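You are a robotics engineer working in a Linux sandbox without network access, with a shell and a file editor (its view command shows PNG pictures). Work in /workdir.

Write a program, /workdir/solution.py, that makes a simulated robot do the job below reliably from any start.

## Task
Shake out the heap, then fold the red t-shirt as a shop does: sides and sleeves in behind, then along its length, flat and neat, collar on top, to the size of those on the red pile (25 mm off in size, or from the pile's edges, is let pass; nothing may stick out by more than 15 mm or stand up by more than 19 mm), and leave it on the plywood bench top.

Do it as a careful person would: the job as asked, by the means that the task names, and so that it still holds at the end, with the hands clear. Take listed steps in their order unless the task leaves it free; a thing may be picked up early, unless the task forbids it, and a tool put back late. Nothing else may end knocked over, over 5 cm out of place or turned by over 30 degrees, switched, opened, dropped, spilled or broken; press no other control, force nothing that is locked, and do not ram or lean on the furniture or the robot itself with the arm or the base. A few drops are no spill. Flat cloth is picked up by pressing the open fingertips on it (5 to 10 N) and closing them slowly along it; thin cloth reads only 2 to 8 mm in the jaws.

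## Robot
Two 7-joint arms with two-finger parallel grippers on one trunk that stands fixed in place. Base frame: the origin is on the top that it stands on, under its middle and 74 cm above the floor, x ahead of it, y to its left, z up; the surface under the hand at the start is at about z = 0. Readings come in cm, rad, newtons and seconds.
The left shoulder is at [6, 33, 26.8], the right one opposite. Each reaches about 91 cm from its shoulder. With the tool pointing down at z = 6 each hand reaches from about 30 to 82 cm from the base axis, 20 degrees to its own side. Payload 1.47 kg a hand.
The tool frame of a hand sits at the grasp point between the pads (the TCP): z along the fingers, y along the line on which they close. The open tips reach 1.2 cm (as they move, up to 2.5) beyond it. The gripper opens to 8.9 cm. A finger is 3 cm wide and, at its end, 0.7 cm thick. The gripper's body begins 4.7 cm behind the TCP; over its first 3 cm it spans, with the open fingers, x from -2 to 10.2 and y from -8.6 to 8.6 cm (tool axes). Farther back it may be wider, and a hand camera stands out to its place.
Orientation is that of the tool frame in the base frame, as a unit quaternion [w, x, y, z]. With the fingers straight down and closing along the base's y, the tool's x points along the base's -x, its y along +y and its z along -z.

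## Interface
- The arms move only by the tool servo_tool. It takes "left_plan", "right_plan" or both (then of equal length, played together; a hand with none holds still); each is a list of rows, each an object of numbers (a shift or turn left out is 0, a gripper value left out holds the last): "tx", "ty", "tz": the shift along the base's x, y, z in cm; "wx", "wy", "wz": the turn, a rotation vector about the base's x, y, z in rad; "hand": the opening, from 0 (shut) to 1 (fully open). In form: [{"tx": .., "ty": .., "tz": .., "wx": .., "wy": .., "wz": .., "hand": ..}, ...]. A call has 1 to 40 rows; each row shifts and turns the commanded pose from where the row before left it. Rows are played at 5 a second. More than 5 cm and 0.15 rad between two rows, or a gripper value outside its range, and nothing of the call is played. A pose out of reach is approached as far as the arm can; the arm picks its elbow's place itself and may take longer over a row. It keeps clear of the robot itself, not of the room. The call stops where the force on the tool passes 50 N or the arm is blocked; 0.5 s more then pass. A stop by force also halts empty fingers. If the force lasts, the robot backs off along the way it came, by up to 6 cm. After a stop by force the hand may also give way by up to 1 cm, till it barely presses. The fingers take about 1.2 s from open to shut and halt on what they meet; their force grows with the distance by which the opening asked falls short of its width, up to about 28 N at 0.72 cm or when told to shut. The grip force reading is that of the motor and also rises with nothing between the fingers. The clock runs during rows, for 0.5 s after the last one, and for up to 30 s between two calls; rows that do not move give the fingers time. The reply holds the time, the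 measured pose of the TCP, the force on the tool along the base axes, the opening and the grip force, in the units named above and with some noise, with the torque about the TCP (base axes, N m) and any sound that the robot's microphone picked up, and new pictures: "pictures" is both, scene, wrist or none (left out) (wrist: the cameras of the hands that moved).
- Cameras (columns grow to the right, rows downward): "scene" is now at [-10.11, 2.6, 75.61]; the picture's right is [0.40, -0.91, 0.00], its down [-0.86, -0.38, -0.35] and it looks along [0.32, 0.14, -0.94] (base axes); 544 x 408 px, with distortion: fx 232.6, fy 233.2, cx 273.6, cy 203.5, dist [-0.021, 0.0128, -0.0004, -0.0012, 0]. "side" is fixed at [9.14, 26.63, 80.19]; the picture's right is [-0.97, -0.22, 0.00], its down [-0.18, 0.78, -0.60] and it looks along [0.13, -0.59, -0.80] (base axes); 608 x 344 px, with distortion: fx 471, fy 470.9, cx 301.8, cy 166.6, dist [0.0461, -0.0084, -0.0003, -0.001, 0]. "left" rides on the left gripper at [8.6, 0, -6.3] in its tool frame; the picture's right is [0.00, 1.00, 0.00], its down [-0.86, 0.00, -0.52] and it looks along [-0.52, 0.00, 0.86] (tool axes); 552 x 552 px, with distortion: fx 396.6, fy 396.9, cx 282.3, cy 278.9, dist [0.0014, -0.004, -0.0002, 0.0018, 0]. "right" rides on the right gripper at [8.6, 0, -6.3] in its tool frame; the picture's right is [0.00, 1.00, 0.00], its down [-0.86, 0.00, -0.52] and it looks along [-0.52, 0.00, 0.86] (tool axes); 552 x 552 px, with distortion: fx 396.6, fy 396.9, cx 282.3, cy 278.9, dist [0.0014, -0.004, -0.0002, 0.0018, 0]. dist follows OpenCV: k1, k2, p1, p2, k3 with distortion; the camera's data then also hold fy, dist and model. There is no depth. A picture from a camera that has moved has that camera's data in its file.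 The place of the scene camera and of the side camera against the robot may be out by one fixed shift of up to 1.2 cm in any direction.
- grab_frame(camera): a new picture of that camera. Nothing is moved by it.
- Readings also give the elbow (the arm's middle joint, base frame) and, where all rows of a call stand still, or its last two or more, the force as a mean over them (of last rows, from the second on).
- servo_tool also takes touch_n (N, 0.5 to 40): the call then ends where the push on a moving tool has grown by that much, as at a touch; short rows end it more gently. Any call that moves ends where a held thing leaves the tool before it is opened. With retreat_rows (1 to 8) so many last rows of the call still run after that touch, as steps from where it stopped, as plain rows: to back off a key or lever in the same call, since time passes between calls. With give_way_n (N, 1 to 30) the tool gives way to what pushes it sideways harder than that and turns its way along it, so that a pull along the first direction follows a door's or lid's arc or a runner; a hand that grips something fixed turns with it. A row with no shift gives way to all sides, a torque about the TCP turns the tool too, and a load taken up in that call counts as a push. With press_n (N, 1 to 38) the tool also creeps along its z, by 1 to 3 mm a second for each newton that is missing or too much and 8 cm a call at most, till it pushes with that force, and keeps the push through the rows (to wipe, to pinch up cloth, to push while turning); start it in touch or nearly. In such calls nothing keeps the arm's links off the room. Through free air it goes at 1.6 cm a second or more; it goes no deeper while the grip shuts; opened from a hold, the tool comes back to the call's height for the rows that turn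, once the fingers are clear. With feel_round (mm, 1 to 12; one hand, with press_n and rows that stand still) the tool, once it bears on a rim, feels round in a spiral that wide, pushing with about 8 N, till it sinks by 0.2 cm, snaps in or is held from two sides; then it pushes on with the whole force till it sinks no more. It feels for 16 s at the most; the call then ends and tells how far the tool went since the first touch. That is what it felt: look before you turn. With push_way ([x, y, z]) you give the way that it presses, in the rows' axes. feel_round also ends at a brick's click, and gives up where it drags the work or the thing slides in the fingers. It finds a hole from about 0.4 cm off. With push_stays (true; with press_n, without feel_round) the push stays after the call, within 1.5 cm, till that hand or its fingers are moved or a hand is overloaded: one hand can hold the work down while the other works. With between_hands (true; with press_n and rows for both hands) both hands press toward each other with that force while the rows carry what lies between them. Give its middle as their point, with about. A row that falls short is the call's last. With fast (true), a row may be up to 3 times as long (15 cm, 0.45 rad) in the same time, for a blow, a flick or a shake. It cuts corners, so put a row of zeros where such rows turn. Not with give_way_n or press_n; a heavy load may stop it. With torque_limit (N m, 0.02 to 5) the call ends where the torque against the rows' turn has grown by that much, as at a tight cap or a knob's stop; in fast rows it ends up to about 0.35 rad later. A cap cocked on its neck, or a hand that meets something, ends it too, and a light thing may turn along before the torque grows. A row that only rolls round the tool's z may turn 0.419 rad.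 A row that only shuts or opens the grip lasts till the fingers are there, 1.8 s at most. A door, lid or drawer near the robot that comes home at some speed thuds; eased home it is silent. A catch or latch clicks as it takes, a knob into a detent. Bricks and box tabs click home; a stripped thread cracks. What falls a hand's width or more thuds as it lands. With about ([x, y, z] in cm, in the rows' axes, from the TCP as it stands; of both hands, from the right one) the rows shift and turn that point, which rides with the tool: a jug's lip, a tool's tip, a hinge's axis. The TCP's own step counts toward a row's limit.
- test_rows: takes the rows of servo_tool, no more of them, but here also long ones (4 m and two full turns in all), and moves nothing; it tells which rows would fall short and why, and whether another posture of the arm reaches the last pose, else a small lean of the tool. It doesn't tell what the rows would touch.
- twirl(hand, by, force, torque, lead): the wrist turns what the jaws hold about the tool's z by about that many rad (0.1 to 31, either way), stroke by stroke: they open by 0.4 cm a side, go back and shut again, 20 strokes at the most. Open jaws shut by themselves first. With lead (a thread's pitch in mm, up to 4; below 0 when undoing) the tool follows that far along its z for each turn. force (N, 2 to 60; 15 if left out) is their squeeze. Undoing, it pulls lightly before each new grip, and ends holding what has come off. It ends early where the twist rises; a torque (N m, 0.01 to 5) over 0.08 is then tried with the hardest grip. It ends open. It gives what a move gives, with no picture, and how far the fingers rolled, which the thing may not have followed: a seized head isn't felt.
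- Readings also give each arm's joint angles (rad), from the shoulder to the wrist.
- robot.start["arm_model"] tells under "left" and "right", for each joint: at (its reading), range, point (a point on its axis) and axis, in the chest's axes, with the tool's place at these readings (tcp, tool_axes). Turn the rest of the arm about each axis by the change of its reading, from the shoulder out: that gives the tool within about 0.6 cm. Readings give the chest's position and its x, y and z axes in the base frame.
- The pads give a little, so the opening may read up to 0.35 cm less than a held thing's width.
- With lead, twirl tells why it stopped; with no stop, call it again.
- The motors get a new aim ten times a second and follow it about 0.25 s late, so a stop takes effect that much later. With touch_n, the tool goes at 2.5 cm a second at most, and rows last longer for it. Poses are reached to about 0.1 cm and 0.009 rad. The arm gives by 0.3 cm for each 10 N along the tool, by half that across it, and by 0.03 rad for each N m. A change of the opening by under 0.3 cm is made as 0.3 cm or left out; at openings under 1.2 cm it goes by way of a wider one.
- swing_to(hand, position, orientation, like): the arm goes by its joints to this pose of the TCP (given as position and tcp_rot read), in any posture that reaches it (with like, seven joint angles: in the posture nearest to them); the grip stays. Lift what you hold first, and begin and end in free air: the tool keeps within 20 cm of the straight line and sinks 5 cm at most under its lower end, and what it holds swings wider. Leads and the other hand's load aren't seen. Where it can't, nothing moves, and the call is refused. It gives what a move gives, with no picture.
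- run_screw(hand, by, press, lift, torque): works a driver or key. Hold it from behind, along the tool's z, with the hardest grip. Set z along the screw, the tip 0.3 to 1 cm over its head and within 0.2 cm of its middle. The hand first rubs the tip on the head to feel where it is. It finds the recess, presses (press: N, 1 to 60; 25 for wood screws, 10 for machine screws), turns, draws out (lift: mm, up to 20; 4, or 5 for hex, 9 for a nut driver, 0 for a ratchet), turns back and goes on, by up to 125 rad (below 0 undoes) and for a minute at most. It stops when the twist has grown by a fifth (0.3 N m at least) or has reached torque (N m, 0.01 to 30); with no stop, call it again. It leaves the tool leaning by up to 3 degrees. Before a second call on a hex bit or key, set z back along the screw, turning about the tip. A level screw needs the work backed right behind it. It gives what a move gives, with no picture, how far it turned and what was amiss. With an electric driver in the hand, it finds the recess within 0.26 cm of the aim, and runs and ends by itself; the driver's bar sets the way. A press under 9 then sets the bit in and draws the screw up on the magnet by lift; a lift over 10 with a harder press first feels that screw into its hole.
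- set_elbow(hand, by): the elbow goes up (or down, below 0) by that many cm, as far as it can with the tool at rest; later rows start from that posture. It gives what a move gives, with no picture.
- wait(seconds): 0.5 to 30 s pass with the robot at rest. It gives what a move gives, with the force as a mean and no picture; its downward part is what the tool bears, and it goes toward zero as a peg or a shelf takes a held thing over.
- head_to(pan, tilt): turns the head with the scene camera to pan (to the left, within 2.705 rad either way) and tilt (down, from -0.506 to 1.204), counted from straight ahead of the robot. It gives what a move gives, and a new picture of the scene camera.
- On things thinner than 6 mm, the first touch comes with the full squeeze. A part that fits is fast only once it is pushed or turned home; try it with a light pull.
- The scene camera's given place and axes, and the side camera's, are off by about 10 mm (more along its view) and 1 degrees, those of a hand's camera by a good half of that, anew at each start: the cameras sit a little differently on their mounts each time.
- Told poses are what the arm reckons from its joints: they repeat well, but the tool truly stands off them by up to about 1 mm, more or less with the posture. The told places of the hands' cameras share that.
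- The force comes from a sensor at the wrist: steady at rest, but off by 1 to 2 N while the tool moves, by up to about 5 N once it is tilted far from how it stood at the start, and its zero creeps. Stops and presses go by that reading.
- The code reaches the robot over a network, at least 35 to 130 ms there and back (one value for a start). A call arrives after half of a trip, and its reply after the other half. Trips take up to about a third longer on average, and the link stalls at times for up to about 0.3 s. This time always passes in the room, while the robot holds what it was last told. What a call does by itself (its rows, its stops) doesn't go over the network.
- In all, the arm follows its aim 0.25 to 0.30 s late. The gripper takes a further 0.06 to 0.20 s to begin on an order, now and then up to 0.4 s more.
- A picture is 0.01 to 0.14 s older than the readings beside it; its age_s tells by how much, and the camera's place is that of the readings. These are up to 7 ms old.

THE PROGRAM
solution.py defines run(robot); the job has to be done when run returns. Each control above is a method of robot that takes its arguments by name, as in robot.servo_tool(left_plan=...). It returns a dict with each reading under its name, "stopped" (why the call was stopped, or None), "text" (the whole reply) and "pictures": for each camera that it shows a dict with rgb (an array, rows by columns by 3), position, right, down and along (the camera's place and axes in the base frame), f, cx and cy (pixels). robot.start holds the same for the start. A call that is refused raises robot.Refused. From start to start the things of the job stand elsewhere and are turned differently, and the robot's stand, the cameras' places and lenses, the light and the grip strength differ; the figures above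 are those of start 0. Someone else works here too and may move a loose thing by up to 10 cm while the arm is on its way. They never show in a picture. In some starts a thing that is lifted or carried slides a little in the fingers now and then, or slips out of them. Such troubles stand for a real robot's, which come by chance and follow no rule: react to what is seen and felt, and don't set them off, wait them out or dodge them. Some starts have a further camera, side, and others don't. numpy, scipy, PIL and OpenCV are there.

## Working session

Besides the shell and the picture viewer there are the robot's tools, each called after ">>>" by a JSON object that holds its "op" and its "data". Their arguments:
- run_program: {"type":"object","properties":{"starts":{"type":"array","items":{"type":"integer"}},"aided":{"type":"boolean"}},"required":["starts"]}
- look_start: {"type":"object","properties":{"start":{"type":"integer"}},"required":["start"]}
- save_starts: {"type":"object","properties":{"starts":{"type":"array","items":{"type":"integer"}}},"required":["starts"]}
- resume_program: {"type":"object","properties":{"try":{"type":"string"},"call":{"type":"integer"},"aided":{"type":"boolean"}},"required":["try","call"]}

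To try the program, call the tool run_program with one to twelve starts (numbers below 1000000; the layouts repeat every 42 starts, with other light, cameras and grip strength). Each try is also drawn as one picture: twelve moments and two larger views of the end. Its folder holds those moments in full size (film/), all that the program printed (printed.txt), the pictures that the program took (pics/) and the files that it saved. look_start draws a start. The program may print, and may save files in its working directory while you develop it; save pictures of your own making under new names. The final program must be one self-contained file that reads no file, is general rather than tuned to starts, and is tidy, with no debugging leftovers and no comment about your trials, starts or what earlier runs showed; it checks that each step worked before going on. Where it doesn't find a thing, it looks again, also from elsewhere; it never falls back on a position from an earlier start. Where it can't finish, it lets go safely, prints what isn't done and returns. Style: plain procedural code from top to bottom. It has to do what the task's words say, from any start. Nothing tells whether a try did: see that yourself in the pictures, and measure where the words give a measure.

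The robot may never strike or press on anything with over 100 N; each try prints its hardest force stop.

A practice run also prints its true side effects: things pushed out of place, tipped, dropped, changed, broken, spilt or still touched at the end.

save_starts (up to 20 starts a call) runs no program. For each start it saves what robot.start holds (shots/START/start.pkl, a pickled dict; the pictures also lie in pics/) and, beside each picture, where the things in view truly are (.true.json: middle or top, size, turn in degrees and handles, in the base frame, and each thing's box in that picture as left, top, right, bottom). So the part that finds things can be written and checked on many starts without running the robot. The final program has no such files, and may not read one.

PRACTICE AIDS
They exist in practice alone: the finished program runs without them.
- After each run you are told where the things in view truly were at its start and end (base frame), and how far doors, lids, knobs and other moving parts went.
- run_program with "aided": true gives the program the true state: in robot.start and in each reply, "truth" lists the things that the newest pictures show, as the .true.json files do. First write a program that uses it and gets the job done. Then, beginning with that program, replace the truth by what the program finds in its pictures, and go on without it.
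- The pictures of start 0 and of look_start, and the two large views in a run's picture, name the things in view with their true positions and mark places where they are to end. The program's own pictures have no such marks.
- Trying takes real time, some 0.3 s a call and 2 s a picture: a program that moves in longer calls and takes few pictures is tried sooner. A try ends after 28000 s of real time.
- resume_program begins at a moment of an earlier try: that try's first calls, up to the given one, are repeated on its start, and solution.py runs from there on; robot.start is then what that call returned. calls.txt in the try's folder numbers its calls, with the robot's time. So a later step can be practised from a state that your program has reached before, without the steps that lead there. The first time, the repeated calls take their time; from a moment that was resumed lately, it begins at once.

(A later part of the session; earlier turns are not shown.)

```bash
cd /workdir; cat dev/p/3_survey.py; cat dev/tops.py; cat dev/flow.py; cat dev/replay.py; ls; ls dev
```

```text
# ---------------------------------------------------------------- the bench and the things on it

def look_round(robot, height):
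    """Pictures of the whole bench from the hands' cameras."""
    pictures = []
    for eye, target in (((50, 24), (34, 8)), ((48, 32), (24, 55)), ((50, 33), (52, 72)), ((52, 26), (68, 16))):
        leg = {hand: view_pose(hand, (eye[0], eye[1] * SIDE[hand], height), (target[0], target[1] * SIDE[hand], 0)) for hand in HANDS}
        pictures += move(robot, dict(leg, open=dict.fromkeys(HANDS, 0.0), rows=6), pictures="wrist").values()
    return pictures


def open_ahead(pictures, far):
    """Whether two pictures agree on a floor beyond the bench's far edge; if not, a wall is taken to stand there."""
    floor = grid(np.arange(far + 25, far + 90), np.arange(-40, 40), -74.0)
    layers = [sample(picture, brightness(picture), floor) for picture in pictures]
    layers = [cv2.GaussianBlur(layer, (7, 7), 1.5) for layer in layers]
    layers = [layer - cv2.blur(layer, (11, 1)) for layer in layers]
    both = np.isfinite(layers[0] + layers[1])
    log('  floor', both.sum(), np.corrcoef(layers[0][both], layers[1][both])[0, 1].round(2), layers[0][both].std().round(4))  # DEV
    return both.sum() > 500 and np.corrcoef(layers[0][both], layers[1][both])[0, 1] > 0.5


def find_things(pictures):
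    """Note the bench's edges, and return roughly where the heap, the pile and the basket (or None) are."""
    ROOM["wood"] = {picture["name"]: np.percentile(warmth(picture)[:320][red(picture)[:320] == 0], 65) for picture in pictures[:2]}
    points = grid(np.arange(-10, 90, 0.5), np.arange(-110, 110, 0.5), 0.0)
    x, y = points[..., 0], points[..., 1]
    greys, reds = merged(pictures, grey, points), merged(pictures, red, points)
    top = blobs(cleaned((greys < 0.3) | (np.isnan(greys) & (x < 25) & (abs(y) < 48)), 7), 4000)
    if not top:
        raise Mishap("the bench was not seen")
    far = np.percentile(np.where(top[0], x, 0).max(0)[abs(y[0]) < 40], 60)
    spans = [np.percentile(y[top[0] & (abs(x - strip) < 4)], [0.5, 99.5]) for strip in (4.0, far - 6)]
    ends = np.array([max(spans[0][0], spans[1][0]), min(spans[0][1], spans[1][1])])
    ROOM.update(far=far, ends=ends, open_ahead=open_ahead(pictures[-2:], far))
    ROOM["low"][1], ROOM["high"][1] = ends
    ROOM["low"][0], ROOM["high"][0] = (-19.0, far + 40) if ROOM["open_ahead"] else (-32.0, far - 0.5)
    on_bench = (x < far - 1.5) & (y > ends[0] + 1) & (y < ends[1] - 1)
    cloths = [points[blob] for blob in blobs(cleaned((reds > 0.5) & on_bench, 7), 800)[:2]]
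    if len(cloths) < 2:
        raise Mishap("the heap and the pile were not both seen")
    heap, pile = sorted(cloths, key=len)
    baskets = blobs(cleaned((greys > 0.6) & on_bench & (x > 10), 21), 800)
    DEV['maps'] = greys, reds  # DEV
    return heap, pile, points[baskets[0]] if baskets else None


def top_of(pictures, quality, near, heights):
    """The rectangle of a thing's top, at the one of the heights where the pictures agree best on its outline."""
    xs, ys = near[0] + np.arange(-30, 30, 0.3), near[1] + np.arange(-26, 26, 0.3)
    masks = []
    for picture in pictures:
        rows, columns = np.indices(picture["rgb"].shape[:2])[:, ::4, ::4]
        ray = rays(picture, np.stack([columns, rows], -1))
        foot = picture["position"] - ray * picture["position"][2] / np.minimum(ray[:, 2:], -0.01)
        inside = (foot[:, 0] < ROOM["far"] - 1) & (abs(foot[:, 1] - ROOM["ends"].mean()) < np.ptp(ROOM["ends"]) / 2 - 1)
        inside = cv2.resize(inside.reshape(rows.shape).astype(np.uint8), picture["rgb"].shape[1::-1], interpolation=cv2.INTER_NEAREST)
        masks.append(np.where(inside | (quality is red), quality(picture), np.nan))
    layers = [np.array([sample(picture, mask, grid(xs, ys, z)) for picture, mask in zip(pictures, masks)]) for z in heights]
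    best = int(np.argmin([np.nanmean(abs(layer[0] - layer[-1])) for layer in layers]))
    parts = blobs(cleaned((layers[best] > 0.5).any(0) & ~(layers[best] < 0.5).any(0), 11), 3000)
    if not parts:
        raise Mishap("a thing on the bench was not seen from close by")
    points = grid(xs, ys, heights[best])
    part = min(parts, key=lambda part: np.linalg.norm(points[part].mean(0)[:2] - near[:2]))
    return dict(rectangle(points[part]), top=heights[best])


def look_closely(robot, near, level=0.0, height=55.0):
    """Two pictures of a place on the bench from above."""
    hand = "left" if near[1] > 0 else "right"
    outward = unit((near - shoulder_of(hand)) * [1, 1, 0])
    eye = at_height(near + outward * max(6.0, 44.0 - np.linalg.norm((near - shoulder_of(hand))[:2])), height)
    p, R = view_pose(hand, eye, at_height(near, level + 5.0))
    aside = 6.0 * np.cross(UP, outward)
    first = move(robot, {hand: (p + aside, R), OTHER[hand]: rest_pose(OTHER[hand]), "open": {hand: 0.0}}, pictures="wrist")
    return [first[hand], move(robot, {hand: (p - aside, R), "rows": 4}, pictures="wrist")[hand]]


def survey(robot, height):
    """Find the bench, the heap, the pile and the basket, and measure the last two."""
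    heap, pile, basket = find_things(look_round(robot, height))
    log('  bench', ROOM['far'], ROOM['ends'], ROOM['open_ahead'], 'heap', heap.mean(0), len(heap), 'pile', pile.mean(0), len(pile), 'basket', None if basket is None else basket.mean(0))  # DEV
    pile_side = int(pile[:, 1].mean() > heap[:, 1].mean())
    beyond = ROOM["ends"][1 - pile_side] + np.array([4.0, 60.0]) * (1 - 2 * pile_side)
    set_box("beyond", np.c_[[-20.0, 90.0], beyond], 6.0)
    set_box("further", np.c_[[-20.0, 90.0], beyond + 10 * (1 - 2 * pile_side)], 45.0)
    ROOM["high" if pile_side == 0 else "low"][1] = beyond[1]
    set_box("shirt", heap, 15.0, 1.0)
    ROOM["shirt"] = flat(heap)
    ROOM["pile"] = top_of(look_closely(robot, pile.mean(0)), red, pile.mean(0), np.arange(1.0, 10.0, 0.4))
    set_box("pile", ROOM["pile"]["corners"], ROOM["pile"]["top"] + 3.0, 1.0)
    ROOM["basket"] = None if basket is None else top_of(look_closely(robot, basket.mean(0)), grey, basket.mean(0), np.arange(4.0, 14.0, 0.4))
    log('  pile', {k: np.round(v, 1).tolist() for k, v in ROOM['pile'].items() if k != 'corners'}, '\n  basket', {k: np.round(v, 2).tolist() for k, v in (ROOM['basket'] or {}).items() if k != 'corners'}, '\n ', [(t['centre'], t['yaw']) for t in (truth('folded'), truth('washing')) if t])  # DEV


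def plan_work():
    """Choose where the shirt is spread, the hand on the collar's side, and between which limits the last fold is to end.

    The folded shirt ends where its hem lay, next to the pile and clear of the basket's place.
    """
    basket, taken = ROOM["basket"], np.r_[ROOM["boxes"]["pile"], ROOM["boxes"].get("basket", ROOM["boxes"]["pile"])]
    low, high = taken.min(0), taken.max(0)
    side = np.sign(ROOM["ends"].sum() - low[1] - high[1])
    first, last = (high[1] + 3, ROOM["ends"][1] - 2) if side > 0 else (low[1] - 3, ROOM["ends"][0] + 2)
    size = ROOM["pile"]["length"] + 1.7, ROOM["pile"]["width"] + 0.4
    clear = side * (side * basket["corners"][:, 1]).min() if basket else last
    ROOM.update(free=sorted([first, last]), size=size, collar=HANDS[int(side < 0)],
                middle=between(0.0, sorted([first + 3 * side, last]), LENGTH / 2 + 1) - 1.5 * side,
                last=np.array([first + side, clear - side * (size[0] + 2.5)])[::int(side)],
                lay_end=ROOM["far"] - 3.5 if ROOM["open_ahead"] else min(ROOM["far"] - 9.0, 63.0))
    log('  work', {k: np.round(ROOM[k], 1).tolist() for k in ('free', 'size', 'middle', 'lay_end', 'last')})  # DEV


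# ---------------------------------------------------------------- making room

def find_basket(robot, near):
    """Where the basket stands now, close to near, the middle of its foot."""
    basket, pictures = ROOM["basket"], look_closely(robot, near, near[2])
    size = np.round(np.array([basket["width"], basket["length"]]) / 0.3).astype(int)
    finds = []
    for height, turn in product([0.0] if near[2] < 2 else near[2] - np.array([0.0, 1.3, 2.6]), np.radians(np.arange(-24, 25, 3))):
        R = turn_about(UP, turn) @ np.array([basket["axis"], np.cross(UP, basket["axis"]), UP]).T
        points = at_height(near, height) + grid(np.arange(-30, 30, 0.3), np.arange(-27, 27, 0.3), basket["top"]) @ R.T
        layer = np.nan_to_num(merged(pictures, grey, points) - 0.6)
        sums = [cv2.boxFilter(layer, -1, (size + more).tolist(), normalize=False, borderType=cv2.BORDER_CONSTANT) for more in (-10, 0, 10)]
        score = (2 * sums[1] - sums[0] - sums[2]) / (10 * size.sum())
        finds.append((score.max(), points.reshape(-1, 3)[score.argmax()] - basket["top"] * UP, R[:, 0]))
    score, foot, axis = max(finds, key=lambda find: find[0])
    log('  basket at', round(score, 2), foot, np.degrees(np.arctan2(axis[1], axis[0])).round(), (truth('washing') or {}).get('centre'))  # DEV
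    if score < 0.35:
        raise Mishap("the basket was not seen")
    return foot, axis


def basket_way(pivot, foot, goal):
    """Where the basket's foot goes on an arc round pivot, as near to goal as the arm reaches, a little above what lies beneath."""
    half = np.ptp(ROOM["basket"]["corners"], axis=0) / 2
    ends = flat([foot, goal]) - pivot
    count = int(abs(ends[1] - ends[0]) / 5.0) + 2
    arc = pivot + np.minimum(np.linspace(*abs(ends), count), 69.5) * np.exp(1j * np.linspace(*np.angle(ends), count))
    way = solid(arc, 2.5)
    way[1:-1, 0] = np.clip(way[1:-1, 0], min(foot[0], goal[0]), max(ROOM["far"] - half[0] - 4.0, foot[0], goal[0]))
    steps = np.r_[0, np.cumsum(abs(np.diff(flat(way))))]
    for name in ("pile", "shirt"):
        low, high = ROOM["boxes"][name]
        above = ((way[:, :2] + half > low[:2]) & (way[:, :2] - half < high[:2])).all(1)
        for step in steps[above]:
            way[:, 2] = np.maximum(way[:, 2], high[2] + 2.0 - 0.7 * over(abs(steps - step) - 7.0))
    return np.r_[[foot], way, [at_height(way[-1], goal[2] + 2.5)]]


def carry_basket(robot, foot, axis, goal):
    """Take the basket by its rim and set the middle of its foot on goal. Gives where the foot came to rest."""
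    basket = ROOM["basket"]
    choices = []
    for hand, side, turn in np.ndindex(2, 2, 2):
        hand, rim, jaws = HANDS[hand], (1 - 2 * side) * np.cross(UP, axis), (1 - 2 * turn) * np.cross(UP, axis)
        R = np.array([np.cross(UP, jaws), jaws, -UP]).T
        grip = rim * (basket["width"] / 2 - 0.6) + (basket["top"] - 1.8) * UP
        way = basket_way(flat(shoulder_of(hand) - grip), foot, goal)
        cost, _, joints = strain(hand, way + grip, np.broadcast_to(R, (len(way), 3, 3)))
        choices.append((cost.max() + 0.2 * abs(joints[:, 6]).max() + 2 * abs(flat(way[-1] - goal)), hand, way + grip, R))
    cost, hand, places, R = min(choices, key=lambda choice: choice[0])
    log('  basket choices', [round(float(c[0]), 1) for c in choices], hand, 'way', np.round(places[::2]).tolist(), 'short', abs(flat(places[-1] - places[0] + foot - goal)).round(1))  # DEV
    aside = easy_pose(OTHER[hand], (40.0, -34.0 * SIDE[hand], 62.0))
    move(robot, {hand: (places[0] + 18 * UP, R), OTHER[hand]: aside, "open": {hand: 5.0}})
    move(robot, {hand: (places[0] + 6 * UP, R), "step": 4.0})
    move(robot, {hand: (places[0], R), "step": 0.5}, touch_n=8.0)
    if NOW["stopped"] or not (move(robot, {"open": {hand: 0.0}}) or holds(hand)):
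        raise Mishap("the basket's rim was missed")
    basket["lifted"] = True
    move(robot, *[{hand: (p, R), "step": step} for p, step in zip(places[1:], [4.0] + [8.0] * (len(places) - 3) + [3.0])])
    move(robot, {hand: shifted(hand, -5.0 * UP), "step": 0.5}, touch_n=7.0)
    foot = foot + pose(hand)[0] - places[0]
    log('  set down at', foot)  # DEV
    move(robot, {"open": {hand: 5.0}, "rows": 3}, {hand: shifted(hand, 16 * UP), "step": 6.0})
    return foot


def move_basket(robot, goal, near_enough):
    """Bring the basket to goal. Its home is where it was last found standing before it was first lifted."""
    basket = ROOM["basket"]
    for _ in range(5):
        try:
            basket["foot"], axis = find_basket(robot, basket["foot"])
            if np.linalg.norm((basket["foot"] - goal)[:2]) < near_enough:
                return
            if "lifted" not in basket:
                basket["home"] = basket["foot"]
            basket["foot"] = carry_basket(robot, basket["foot"], axis, goal)
        except Mishap as mishap:
            print("Trying again:", mishap)
            log('MISHAP', mishap)  # DEV
            hand = min(HANDS, key=lambda hand: tips(hand)[2])
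            if holds(hand):
                move(robot, {hand: shifted(hand, -12.0 * UP), "step": 0.5}, touch_n=7.0)
            if tips(hand)[2] < 25 and np.linalg.norm((tips(hand) - basket["foot"])[:2]) > 22:
                basket["foot"] = at_height(tips(hand), 0.0)
            move(robot, *release())
    raise Mishap("the basket could not be moved")
"""python3 dev/tops.py RUN 'start:call,call ...' | start:@tagpart  -> top views"""
exec(open('/workdir/dev/replay.py').read())
def top(r,xr=(10,76),yr=None,step=0.2,z=0.5,cams=('left','right')):
    ps=[p for c,p in r['pictures'].items() if c in cams]
    c=r['T']['centre'][1] if r['T'] else np.mean([p['position'][1] for p in ps])
    yr=yr or (c+42,c-42)
    pts=grid(np.arange(xr[1],xr[0],-step),np.arange(yr[0],yr[1],-step),z)
    L=np.array([np.dstack([sample(p,p['rgb'][...,k].astype(np.float32),pts) for k in range(3)]) for p in ps])
    d=np.array([np.linalg.norm(pts-np.array(p['position']),axis=-1) for p in ps])+1e3*np.isnan(L[...,0])
    im=np.nan_to_num(np.take_along_axis(L,d.argmin(0)[None,...,None],0)[0]); im=np.ascontiguousarray((255*(im/255)**0.7).astype(np.uint8))
    if r['T']:
        for nm,q in zip(['H0','H1','S1','S0','N'],r['T']['own_corners']+[r['T']['neck']]):
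            u=(int((yr[0]-q[1])/step),int((xr[1]-q[0])/step)); cv2.circle(im,u,2,(0,255,255),-1); cv2.putText(im,nm,(u[0]+3,u[1]),0,0.35,(0,255,255),1)
    return im
if __name__=='__main__':
    run_=sys.argv[1]; ims=[]
    for a in sys.argv[2].split():
        s,w=a.split(':'); calls=open_run(f'{run_}_start{s}')
        ns=[r['n'] for r in calls if w[1:] in r['tag'] and ('left' in r['pictures'] or 'right' in r['pictures'])] if w[0]=='@' else [int(x) for x in w.split(',')]
        if w[0]=='@': ns=ns[int(os.environ.get('SKIP',0)):]
        for n in ns:
            r=calls[n]; at_call(calls,n)
            if os.environ.get('CAM'): ims+=[label(r['pictures'][c]['rgb'],f'{s} #{n} {c} {r["tag"]}') for c in os.environ['CAM'].split(',') if c in r['pictures']]
            else: ims.append(label(top(r,step=float(os.environ.get('STEP',0.2))),f'{s} #{n} {r["tag"]}'))
    sheet(ims,int(os.environ.get('COLS',4)),scale=float(os.environ.get('SC',1)))
"""python3 dev/flow.py RUN 'starts' : one line per event"""
import sys,re
for s in sys.argv[2].split():
    print('=====',s); last=''; out=[]; L=open(f'/workdir/runs/{sys.argv[1]}_start{s}/log.txt').read().splitlines()
    n=t=''
    for i,l in enumerate(L):
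        m=re.match(r'#(\d+) \[ *(\d+) cpu [\d.]+\] ([\d.]+) (\S+) ?(\S*) ?(.*)',l)
        if m:
            n,real,t,rows,tag,rest=m.groups(); t=round(float(t))
            if rows=='6rows' and tag.startswith('pinch'):
                g=[re.search(r'^    (.) .* w ([\d.]+)/([\d.]+)',x) for x in L[i+1:i+3]]
                out.append(f"#{n}@{t} {tag.split('<')[-1] if 'take_tr' not in tag else tag.split('<')[2]}"[:60].replace('fold_shirt',tag.split('<')[1])+' '+' '.join(f'{x[1]}{x[2]}/{float(x[3]):.0f}' for x in g if x))
            if 'stopped' in rest and 'as much as' not in rest: out.append(f'\n  #{n}@{t} !!! {tag} {rest[:75]}')
        elif l.startswith('  grip'): out.append('g:'+' '.join(l.split()[2:]))
        elif l.startswith('  length ') and 'fold' not in l: out.append('L'+l.split()[1]+'@'+str(abs(eval(l[l.index('['):])[0])))
        elif l.startswith('  cuts'): out.append(f'\n  #{n}@{t} cuts '+l[7:60]+'\n  ')
        elif l.startswith('  shoulders'): out.append(l.strip())
        elif l.startswith('  spread'): out.append(f'\n  #{n}@{t} spread '+re.sub(r'hem \[.*\] ','',l[l.index('fits'):])+'\n  ')
        elif l.startswith('  measured'): out.append(f'\n  #{n}@{t} measured '+re.sub(r"(\.\d\d)\d+",r"\1",l[l.index("'length"):l.index('spreads')].replace("'",''))+'\n  ')
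        elif l.startswith('  relief'): out.append(l.strip())
        elif l.startswith('MISHAP'): out.append(f'\n  @{t} '+l[:90]+'\n  ')
    print('  '+re.sub(r'\n\s*\n','\n',' '.join(out)), '\n  end',t,'real',real)
"""load pictures of a run as the program sees them: calls = open_run('009_start1'); calls[n]['pictures'][cam]"""
import json,re,ast,cv2,numpy as np,pickle,os,glob,sys
os.makedirs('/tmp/mock',exist_ok=True); _src=open('/workdir/solution.py').read(); os.chdir('/tmp/mock')
exec(_src)
log=print
def open_run(d,load=True):
    d=d if d.startswith('/') else '/workdir/runs/'+d
    calls=[]
    with open(d+'/calls.pkl','rb') as f:
        while True:
            try: calls.append(pickle.load(f))
            except Exception: break
    files={c:sorted(glob.glob(d+f'/pics/*_{c}.png')) for c in ('left','right','scene','side')}
    cur={}
    for r in calls:
        cur=dict(cur,**{k:v for k,v in r.items() if k not in('pictures','ROOM')})
        r['T']=next((t for t in r.get('truth',[]) if t['name']=='red t-shirt'),None)
        for c,p in r['pictures'].items():
            f=files[c].pop(0) if files[c] else None
            p.update(name=c,readings=cur,file=f,n=r['n'])
            if load and f: p['rgb']=cv2.imread(f)[...,::-1].copy()
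    NOW.update(calls[0]); ROOM.clear(); ROOM.update([r['ROOM'] for r in calls if r['ROOM'] is not None][-1])
    return calls
def at_call(calls,n):
    for r in calls[:n+1]: NOW.update({k:v for k,v in r.items() if k not in('pictures','ROOM')})
def sheet(ims,cols,out='/workdir/dev/t.png',scale=1):
    ims=[cv2.resize(i,None,fx=scale,fy=scale,interpolation=cv2.INTER_AREA if scale<1 else cv2.INTER_CUBIC) for i in ims]
    h=max(i.shape[0] for i in ims); w=max(i.shape[1] for i in ims); rows=(len(ims)+cols-1)//cols
    o=np.zeros((rows*h,cols*w,3),np.uint8)
    for k,im in enumerate(ims):
        if im.ndim==2: im=np.dstack([im]*3)
        y=k//cols*h;x=k%cols*w;o[y:y+im.shape[0],x:x+im.shape[1]]=im
    cv2.imwrite(out,o[...,::-1])
def label(im,t,y=14):
    im=np.ascontiguousarray(im); cv2.putText(im,str(t),(3,y),0,0.5,(255,255,0),1); return im
__pycache__
dev
pics
runs
shots
solution.py
start0
base.py
brief.py
col.py
corners.py
cuts.py
devhead.py
e1.py
e2.py
e3.py
ed.py
f1.py
f2.py
f3.py
f4.py
fit.py
fitnull.py
flow.py
gaps.py
hang.py
hmap.py
k1.py
kin.py
lg.py
lib0.py
lib1.py
looks.py
mk.sh
mm.sh
mock.py
mock0.py
mont.py
neck.py
neck2.py
neck3.py
old2_4_cloth.py
old_4_cloth.py
p
p_015
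p_016
p_018
p_024
p_028
patch_full.py
patch_survey.py
pinches.py
relief.py
replay.py
res.sh
rough.py
rs.sh
scenes0.png
scenes16.png
scenes32.png
seq.py
sim
sol_012.py
spreads.py
summ.py
t.png
t1.py
t_a.png
tops.py
x_full.py
x_pinch.py
x_survey.py
```

```bash
cd /workdir; export OPENBLAS_NUM_THREADS=1; python3 dev/flow.py 029 '43 49 51 54 57 58 59 61 62 63 65 72 75 79 81 103 107' 2>&1 | cut -c1-260 | head -230; ls runs | grep 029
```

```text
===== 43
  #25@63 pick_up l0.0/8 
  @63 MISHAP the fingers did not catch the shirt
   #28@83 pick_up r0.61/13 g:S1 15.6 #31@104 take_lowest l0.36/28 g:H0 2.5 #34@120 take_lowest r0.72/23 g:S1 12.0 L69.6@2.3 L73.5@4.2 
  #43@145 cuts [(0, 0.0, 0.0), (0, 0.48, 0.3), (0, 0.01, 0.1)]
   shoulders [ 0.1 33.8] [65.+37.j 35.+11.j] #45@156 shake_by_hem l0.72/25 r0.32/24 L43.4@4.2 
  #51@177 cuts [(0, 0.05, 0.0), (0, 0.0, 0.0), (0, 0.52, 0.0)]
   #53@184 pick_up r0.4/28 g:S1 2.1 #57@205 take_lowest l0.36/28 g:H0 1.1 L74.8@2.7 L77.9@5.3 
  #66@234 cuts [(143, 0.97, 7.6), (90, 0.81, 0.3), (0, 0.0, 0.6)]
   shoulders [17.8  0.3] [57.-36.j 29. -7.j] #68@244 spread l0.36/28 r0.32/28 L37.8@6.0 #74@270 spread r0.61/21 g:H0 1.3 L56.2@8.5 
  #79@287 spread fits 0.95 off -4.5 area 2446 length 54.8 rib 2.4 False
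  @287 MISHAP the sides did not fold in neatly
  #87@304 !!! carry_basket<move_basket<tidy_up stopped in row 8 (right hand): the held thing left the tool; the commanded  
  @304 MISHAP a move stopped in row 8 (right hand): the held thing left the tool
  @317 MISHAP the basket's rim was missed
  @328 MISHAP the basket's rim was missed
  #105@343 !!! carry_basket<move_basket<tidy_up stopped in row 3 (right hand): the force on the tool passed its limit at 50 
  @343 MISHAP a move stopped in row 3 (right hand): the force on the tool passed its limit at 50 
  @354 MISHAP the basket's rim was missed
   
  end 360 real 4182
===== 49
  #26@64 pick_up r1.04/26 g:H0 4.1 #29@80 take_lowest l0.48/29 g:S1 14.9 #33@99 take_lowest r0.48/28 g:H0 4.1 L64.7@2.7 L67.1@5.0 
  #41@122 cuts [(0, 0.0, 1.4), (0, 0.0, 0.1), (0, 0.0, 0.0)]
   shoulders [ 0.1 42.6] [61.+38.j 38. +5.j] #44@134 shake_by_hem l0.52/28 r0.41/28 L51.1@3.5 
  #52@158 cuts [(0, 0.0, 0.3), (0, 0.0, 0.0), (0, 0.17, 0.0)]
   #54@170 pick_up r0.36/25 g:H0 1.6 #58@188 take_lowest l0.41/24 g:S1 1.3 L77.2@2.3 L81.2@4.7 
  #67@214 cuts [(136, 0.98, 6.2), (0, 0.53, 0.1), (0, 0.47, 0.4)]
   shoulders [8.6 0.2] [29. +3.j 57.+33.j] #69@224 spread l0.36/28 r0.32/28 L40.0@6.4 #75@248 spread r0.24/26 g:H1 1.8 L59.2@4.6 
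  #80@268 spread fits 0.94 off -3.5 area 2534 length 57.2 rib 2.4 True
   #82@283 lift_by_fold l0.64/5 r0.2/18 L70.4@3.6 
  #88@305 spread fits 0.99 off -5.9 area 2546 length 56.9 rib 1.5 False
  @305 MISHAP the sides did not fold in neatly
   
  end 342 real 4367
===== 51
  #26@64 pick_up r1.12/23 g:H1 14.9 #29@79 take_lowest l0.49/19 g:H0 5.2 #33@98 take_lowest r0.56/19 g:S0 3.0 L64.3@2.2 L67.3@5.2 
  #40@122 cuts [(121, 0.99, 9.2), (85, 0.75, 0.6), (0, 0.0, 0.0)]
   shoulders [10.5  0.2] [62.-30.j 28. -7.j] #42@129 spread l0.4/22 r0.69/20 L45.6@5.8 #50@155 spread r0.4/28 g:H1 2.1 L57.3@5.2 
  #54@170 spread fits 0.92 off -0.5 area 2530 length 56.8 rib 1.3 True
   #56@181 lift_by_fold l0.33/20 r0.36/18 L67.5@4.4 
  #63@202 spread fits 0.99 off -5.2 area 2649 length 61.2 rib 1.1 False
   #65@216 lift_by_fold l0.36/10 r0.33/19 L66.2@4.5 
  #71@236 spread fits 0.95 off -5.6 area 2552 length 59.9 rib 1.5 True
   #74@254 lift_by_fold l0.36/24 r0.43/8 L64.3@4.4 
  #81@275 spread fits 0.99 off -3.9 area 2623 length 61.4 rib 0.7 False
  @275 MISHAP the sides did not fold in neatly
   
  end 311 real 3883
===== 54
  #26@70 pick_up r0.6/14 g:H1 12.0 #29@90 take_lowest l0.36/25 g:H0 1.7 #33@108 take_lowest r0.52/25 g:S0 4.6 L54.0@2.0 L55.9@5.2 
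  #41@132 cuts [(69, 0.72, 0.0), (0, 0.51, 0.3), (0, 0.0, 0.0)]
   #43@141 pick_up l0.29/20 g:H1 2.2 #46@158 take_lowest r0.48/24 g:S0 17.6 L71.9@1.8 L75.0@4.7 
  #55@188 cuts [(0, 0.0, 0.0), (0, 0.0, 0.0), (0, 0.0, 0.0)]
   shoulders [ 0.2 23.5] [62.+40.j 30.+14.j] #58@200 shake_by_hem l0.4/20 r0.36/25 L43.2@6.1 
  #64@220 cuts [(86, 0.68, 4.1), (0, 0.35, 0.5), (0, 0.5, 0.0)]
   #66@231 pick_up l0.36/25 g:S1 20.3 #69@251 take_lowest r0.52/25 g:H0 1.4 L74.6@2.9 L77.9@5.3 
  #77@276 cuts [(0, 0.0, 0.3), (0, 0.0, 0.3), (0, 0.01, 0.4)]
  @276 MISHAP the shoulders were not found
   
  end 308 real 3752
===== 57
Traceback (most recent call last):
  File "/workdir/dev/flow.py", line 4, in <module>
    print('=====',s); last=''; out=[]; L=open(f'/workdir/runs/{sys.argv[1]}_start{s}/log.txt').read().splitlines()
                                         ~~~~^^^^^^^^^^^^^^^^^^^^^^^^^^^^^^^^^^^^^^^^^^^^^^^^^
FileNotFoundError: [Errno 2] No such file or directory: '/workdir/runs/029_start57/log.txt'
029_start103
029_start107
029_start43
029_start49
029_start51
029_start54
029_start58
029_start59
029_start62
029_start72
029_start75
029_start79
```

```bash
cd /workdir; export OPENBLAS_NUM_THREADS=1; python3 dev/flow.py 029 '58 59 62 72 75 79 103 107' 2>&1 | cut -c1-260
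```

```text
===== 58
  #26@63 pick_up r0.84/15 g:S1 3.6 #29@79 take_lowest l0.46/23 g:H0 2.6 #32@94 take_lowest r0.68/14 g:S1 3.5 L66.3@1.4 L70.8@3.7 
  #38@117 cuts [(0, 0.38, 0.0), (0, 0.02, 0.7), (0, 0.0, 0.0)]
   #40@124 pick_up l0.49/22 g:H0 1.6 #43@140 take_lowest r0.34/23 g:S1 1.0 L77.1@2.0 L82.0@3.3 
  #49@164 cuts [(94, 0.68, 1.2), (0, 0.57, 0.0), (0, 0.13, 0.6)]
   shoulders [57.1  0.2] [56.-58.j 29.-26.j] #52@174 spread l0.34/22 r0.57/19 L39.5@5.1 #60@202 spread l0.23/19 g:H1 3.5 L56.5@7.0 
  #65@220 spread fits 0.92 off 3.4 area 2025 length 53.4 rib 1.3 False
   #68@236 lift_by_fold l0.19/14 r0.49/20 L65.6@3.0 
  #72@251 spread fits 0.99 off 2.2 area 2177 length 48.7 rib 3.0 True
   #74@266 lift_by_fold l0.3/18 r0.53/5 L61.5@1.8 
  #78@284 spread fits 0.99 off 0.7 area 2536 length 58.6 rib 0.7 False
  @284 MISHAP the sides did not fold in neatly
   
  end 321 real 4127
===== 59
  #25@62 pick_up r0.96/18 g:H0 5.0 #28@80 take_lowest l0.4/28 g:S1 2.4 #32@98 take_lowest r0.43/28 g:H0 1.9 L73.7@1.6 L76.3@4.8 
  #41@125 cuts [(132, 0.92, 8.8), (82, 0.76, 0.2), (0, 0.0, 0.3)]
   shoulders [15.4  0.4] [30. +4.j 55.+36.j] #43@137 spread l0.4/21 r0.43/9 L39.5@3.4 #50@163 spread r0.26/28 g:H1 2.4 L57.0@6.0 
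  #55@181 spread fits 0.89 off -2.7 area 2380 length 55.1 rib 1.5 True
   #57@195 lift_by_fold l0.36/11 r0.33/22 L66.6@3.0 
  #65@219 spread fits 0.98 off -5.3 area 2687 length 60.1 rib 0.9 False
   #67@230 lift_by_fold l0.33/28 r0.36/28 L65.7@3.8 
  #74@252 spread fits 0.96 off -6.0 area 2487 length 60.0 rib 1.7 True
   #76@263 lift_by_fold l0.33/28 r0.36/28 L64.6@4.3 
  #83@285 spread fits 0.98 off -4.4 area 2507 length 60.9 rib 0.6 False
  @285 MISHAP the sides did not fold in neatly
   
  end 320 real 4095
===== 62
  #26@67 pick_up r0.56/28 g:H1 12.4 #29@87 take_lowest l0.53/28 g:H0 6.3 #32@107 take_lowest r0.59/17 g:S0 3.5 L66.1@2.2 L69.7@4.5 
  #40@134 cuts [(108, 0.91, 2.5), (92, 0.85, 1.5), (0, 0.0, 0.3)]
   shoulders [16.1  0.2] [61.-32.j 31. -4.j] #42@144 spread l0.37/28 r0.78/28 L46.1@3.2 #48@164 spread r4.53/0 #49@168 spread r0.4/28 g:H1 2.2 L54.4@10.1 
  #53@185 spread fits 0.88 off -2.1 area 2155 length 55.3 rib 0.7 True
   #55@196 lift_by_fold l0.31/23 r0.4/17 L63.5@4.3 
  #60@212 spread fits 0.98 off -6.0 area 2533 length 58.8 rib 1.0 False
   #62@223 lift_by_fold l0.37/22 r0.4/21 L63.9@4.4 
  #67@242 spread fits 0.99 off -6.2 area 2229 length 58.8 rib 4.0 True
   #70@252 fold_sides l0.37/21 r0.37/25 L62.4@4.9 
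  #75@268 measured length: 66.3, width: 29.3, beyond: 1.3, collar: 0.92, rib: 3.0, creases: 16.79} taper -1.7 neck (31.5-0.3j) 
  @268 MISHAP it is creased
   #77@278 lift_by_fold l0.56/28 r0.56/28 L63.3@4.3 
  #85@299 spread fits 0.93 off -3.1 area 2197 length 58.7 rib 0.7 False
  @299 MISHAP the sides did not fold in neatly
   
  end 333 real 4301
===== 72
  #27@64 pick_up r1.0/26 g:H1 14.9 #30@81 take_lowest l0.48/28 g:H0 6.2 #34@98 take_lowest r0.48/27 g:S0 2.3 L61.6@2.5 L64.5@4.8 
  #41@121 cuts [(81, 0.69, 0.0), (0, 0.42, 1.2), (0, 0.0, 1.9)]
   #43@129 pick_up l0.36/26 g:S1 2.5 #46@148 take_lowest r0.52/28 g:H0 2.6 L73.1@2.6 L76.6@6.5 
  #53@171 cuts [(136, 0.98, 5.4), (83, 0.8, 0.0), (81, 0.64, 0.1)]
   shoulders [12.2  0.2] [27. +4.j 52.+36.j] #56@182 spread l0.36/28 r0.36/28 L40.4@5.1 #62@203 spread r0.28/23 g:H1 0.9 L55.4@9.4 
  #67@221 spread fits 0.99 off -2.2 area 2240 length 52.6 rib 1.9 True
   #70@234 lift_by_fold l0.32/28 r0.32/22 L68.0@4.2 
  #79@262 spread fits 0.98 off -5.7 area 2390 length 57.5 rib 1.0 False
   #81@272 lift_by_fold l0.32/25 r0.32/21 L68.7@4.6 
  #87@292 spread fits 0.99 off -6.5 area 2464 length 52.6 rib 1.2 True
  @292 MISHAP the sides did not fold in neatly
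   
  end 330 real 4122
===== 75
  #26@63 pick_up r1.32/22 g:H0 4.4 #29@80 take_lowest l0.32/18 g:S1 1.2 #33@99 take_lowest r0.36/22 g:H0 1.8 L77.6@2.1 L81.4@3.9 
  #40@121 cuts [(145, 0.98, 6.6), (88, 0.79, 0.1), (0, 0.01, 0.0)]
   shoulders [15.3  0.3] [27. +7.j 54.+37.j] #42@132 spread l0.4/22 r0.36/15 L39.4@7.1 #50@157 spread r0.4/25 g:H1 0.6 L62.4@4.2 
  #56@177 spread fits 0.87 off -11.8 area 2024 length 48.7 rib 0.9 True
   #58@188 lift_by_fold l0.36/22 r0.32/22 L64.2@3.1 
  #63@206 spread fits 0.88 off -5.0 area 2613 length 58.4 rib 1.0 False
   #66@222 lift_by_fold l0.32/22 r0.48/6 L69.3@4.9 
  #73@244 spread fits 0.9 off -10.6 area 1945 length 53.5 rib 0.9 True
  @244 MISHAP the shirt does not lie spread out
   #76@253 pick_up r0.65/20 g:H1 4.3 #79@271 take_lowest l0.48/24 g:S0 8.3 #82@287 take_lowest r0.43/25 g:H1 1.4 L72.9@2.2 L77.3@3.2 
  #91@314 cuts [(143, 0.97, 7.6), (88, 0.77, 0.3), (0, 0.01, 0.4)]
   shoulders [23.4  0.1] [29.+10.j 58.+39.j] #93@322 spread l0.84/25 r0.4/26 L35.9@11.8 #100@343 spread r0.53/24 g:H0 2.0 L56.4@7.1 
  #106@361 spread fits 0.89 off -4.1 area 2236 length 54.5 rib 0.8 False
  @361 MISHAP the sides did not fold in neatly
   
  end 394 real 4728
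===== 79
  #25@64 pick_up r0.65/15 g:S1 2.2 #28@79 take_lowest l0.47/28 g:H0 3.4 #31@96 take_lowest r0.56/28 g:S1 2.6 L77.1@2.0 L81.1@4.6 
  #37@118 cuts [(120, 0.77, 5.9), (80, 0.75, 1.9), (0, 0.0, 4.2)]
   shoulders [51.9  0.2] [58.-46.j 30.-17.j] #40@128 spread l0.4/22 r0.68/24 L40.6@4.8 #47@153 spread l0.37/28 g:H1 12.8 L55.2@9.0 
  #51@169 spread fits 0.85 off 6.1 area 1646 length 53.7 rib 0.9 False
  @169 MISHAP the shirt does not lie spread out
   #54@180 pick_up r0.4/28 g:S0 3.1 #57@196 take_lowest l0.37/10 
  #57@196 !!! pinch<take_trailing<take_lowest<shake_out stopped in row 5 (left hand): the force on the tool passed its limit at 50  #60@209 take_lowest l0.37/28 g:H1 2.2 #64@228 take_lowest r0.47/28 g:S0 1.7 L79.5@2.9 L81.9@3.4 
  #71@251 cuts [(127, 0.86, 8.4), (90, 0.78, 1.5), (0, 0.0, 0.0)]
   shoulders [37.6  0.1] [55.-49.j 27.-18.j] #73@262 spread l0.31/28 r0.68/17 L41.2@4.4 #81@286 spread l0.4/28 g:H0 1.9 L53.4@16.5 
  #85@304 spread fits 0.88 off 3.5 area 1992 length 49.5 rib 0.7 True
  @304 MISHAP the sides did not fold in neatly
   
  end 338 real 4677
===== 103
  #25@65 pick_up r0.51/28 g:S1 2.4 #29@81 take_lowest l0.45/28 g:H0 2.2 #32@98 take_lowest r0.36/25 g:S1 1.8 L75.1@2.8 L78.2@6.1 
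  #39@120 cuts [(118, 0.88, 2.5), (93, 0.87, 0.0), (0, 0.0, 1.0)]
   shoulders [9.  0.2] [55.-31.j 27. -1.j] #42@129 spread l0.36/25 r0.51/21 L51.1@4.6 #49@153 spread l0.39/24 g:H1 4.0 L56.8@7.9 
  #54@171 spread fits 0.87 off 4.0 area 1803 length 48.8 rib 1.0 False
  @171 MISHAP the shirt does not lie spread out
   #57@187 pick_up r0.39/28 g:S1 17.2 #60@208 take_lowest l0.57/28 g:H0 2.8 #63@223 take_lowest r0.48/28 g:S1 3.5 L61.5@3.1 L64.7@5.7 
  #70@247 cuts [(62, 0.68, 0.0), (0, 0.0, 0.0), (0, 0.0, 3.4)]
   #72@254 pick_up r0.6/22 g:S1 17.7 #75@271 take_lowest l0.45/28 g:H0 7.4 L60.2@2.8 L62.0@4.2 
  #82@294 cuts [(0, 0.01, 0.0), (0, 0.11, 0.0), (0, 0.0, 0.2)]
  @294 MISHAP the shoulders were not found
   
  end 324 real 4461
===== 107
  #26@64 pick_up r0.36/23 g:S1 2.3 #29@81 take_lowest l0.6/21 g:H0 3.2 #32@101 take_lowest r0.29/24 g:S1 2.5 L78.2@1.6 L81.8@4.3 
  #39@124 cuts [(115, 0.78, 3.4), (81, 0.77, 0.0), (0, 0.0, 0.4)]
   shoulders [81.9  4.4] [55.-69.j 27.-38.j] #41@136 spread l0.31/22 r0.53/20 L49.8@3.1 #48@165 spread l0.72/0 #53@183 spread l0.36/27 g:H1 2.1 L55.6@8.9 
  #57@199 spread fits 0.85 off 5.9 area 2172 length 52.9 rib 0.8 False
   #59@210 lift_by_fold l0.36/18 r0.41/27 L59.7@3.4 
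  #63@225 spread fits 0.89 off 4.2 area 2444 length 54.9 rib 0.8 True
   #65@236 lift_by_fold l0.36/23 r0.19/27 L68.0@0.9 
  #69@252 spread fits 0.85 off 5.3 area 1918 length 53.8 rib 0.8 False
  @252 MISHAP the shirt does not lie spread out
   
  end 292 real 3715
```

```bash
cd /workdir; export OPENBLAS_NUM_THREADS=1; COLS=5 STEP=0.25 python3 dev/tops.py 029 '51:54,63,71,81 49:80,88 43:79 59:56,65,74,83 62:51,60,67,75' 2>&1 | tail -3
```

```text
    d=np.array([np.linalg.norm(pts-np.array(p['position']),axis=-1) for p in ps])+1e3*np.isnan(L[...,0])
                                                                                               ~^^^^^^^
IndexError: index 0 is out of bounds for axis 0 with size 0
```

```bash
cd /workdir; export OPENBLAS_NUM_THREADS=1; COLS=5 STEP=0.25 python3 dev/tops.py 029 '51:54,63,71,81 49:80,88 43:79 59:55,65,74,83 62:53,60,67,75' 2>&1 | tail -3
```

```text
(no output)
```

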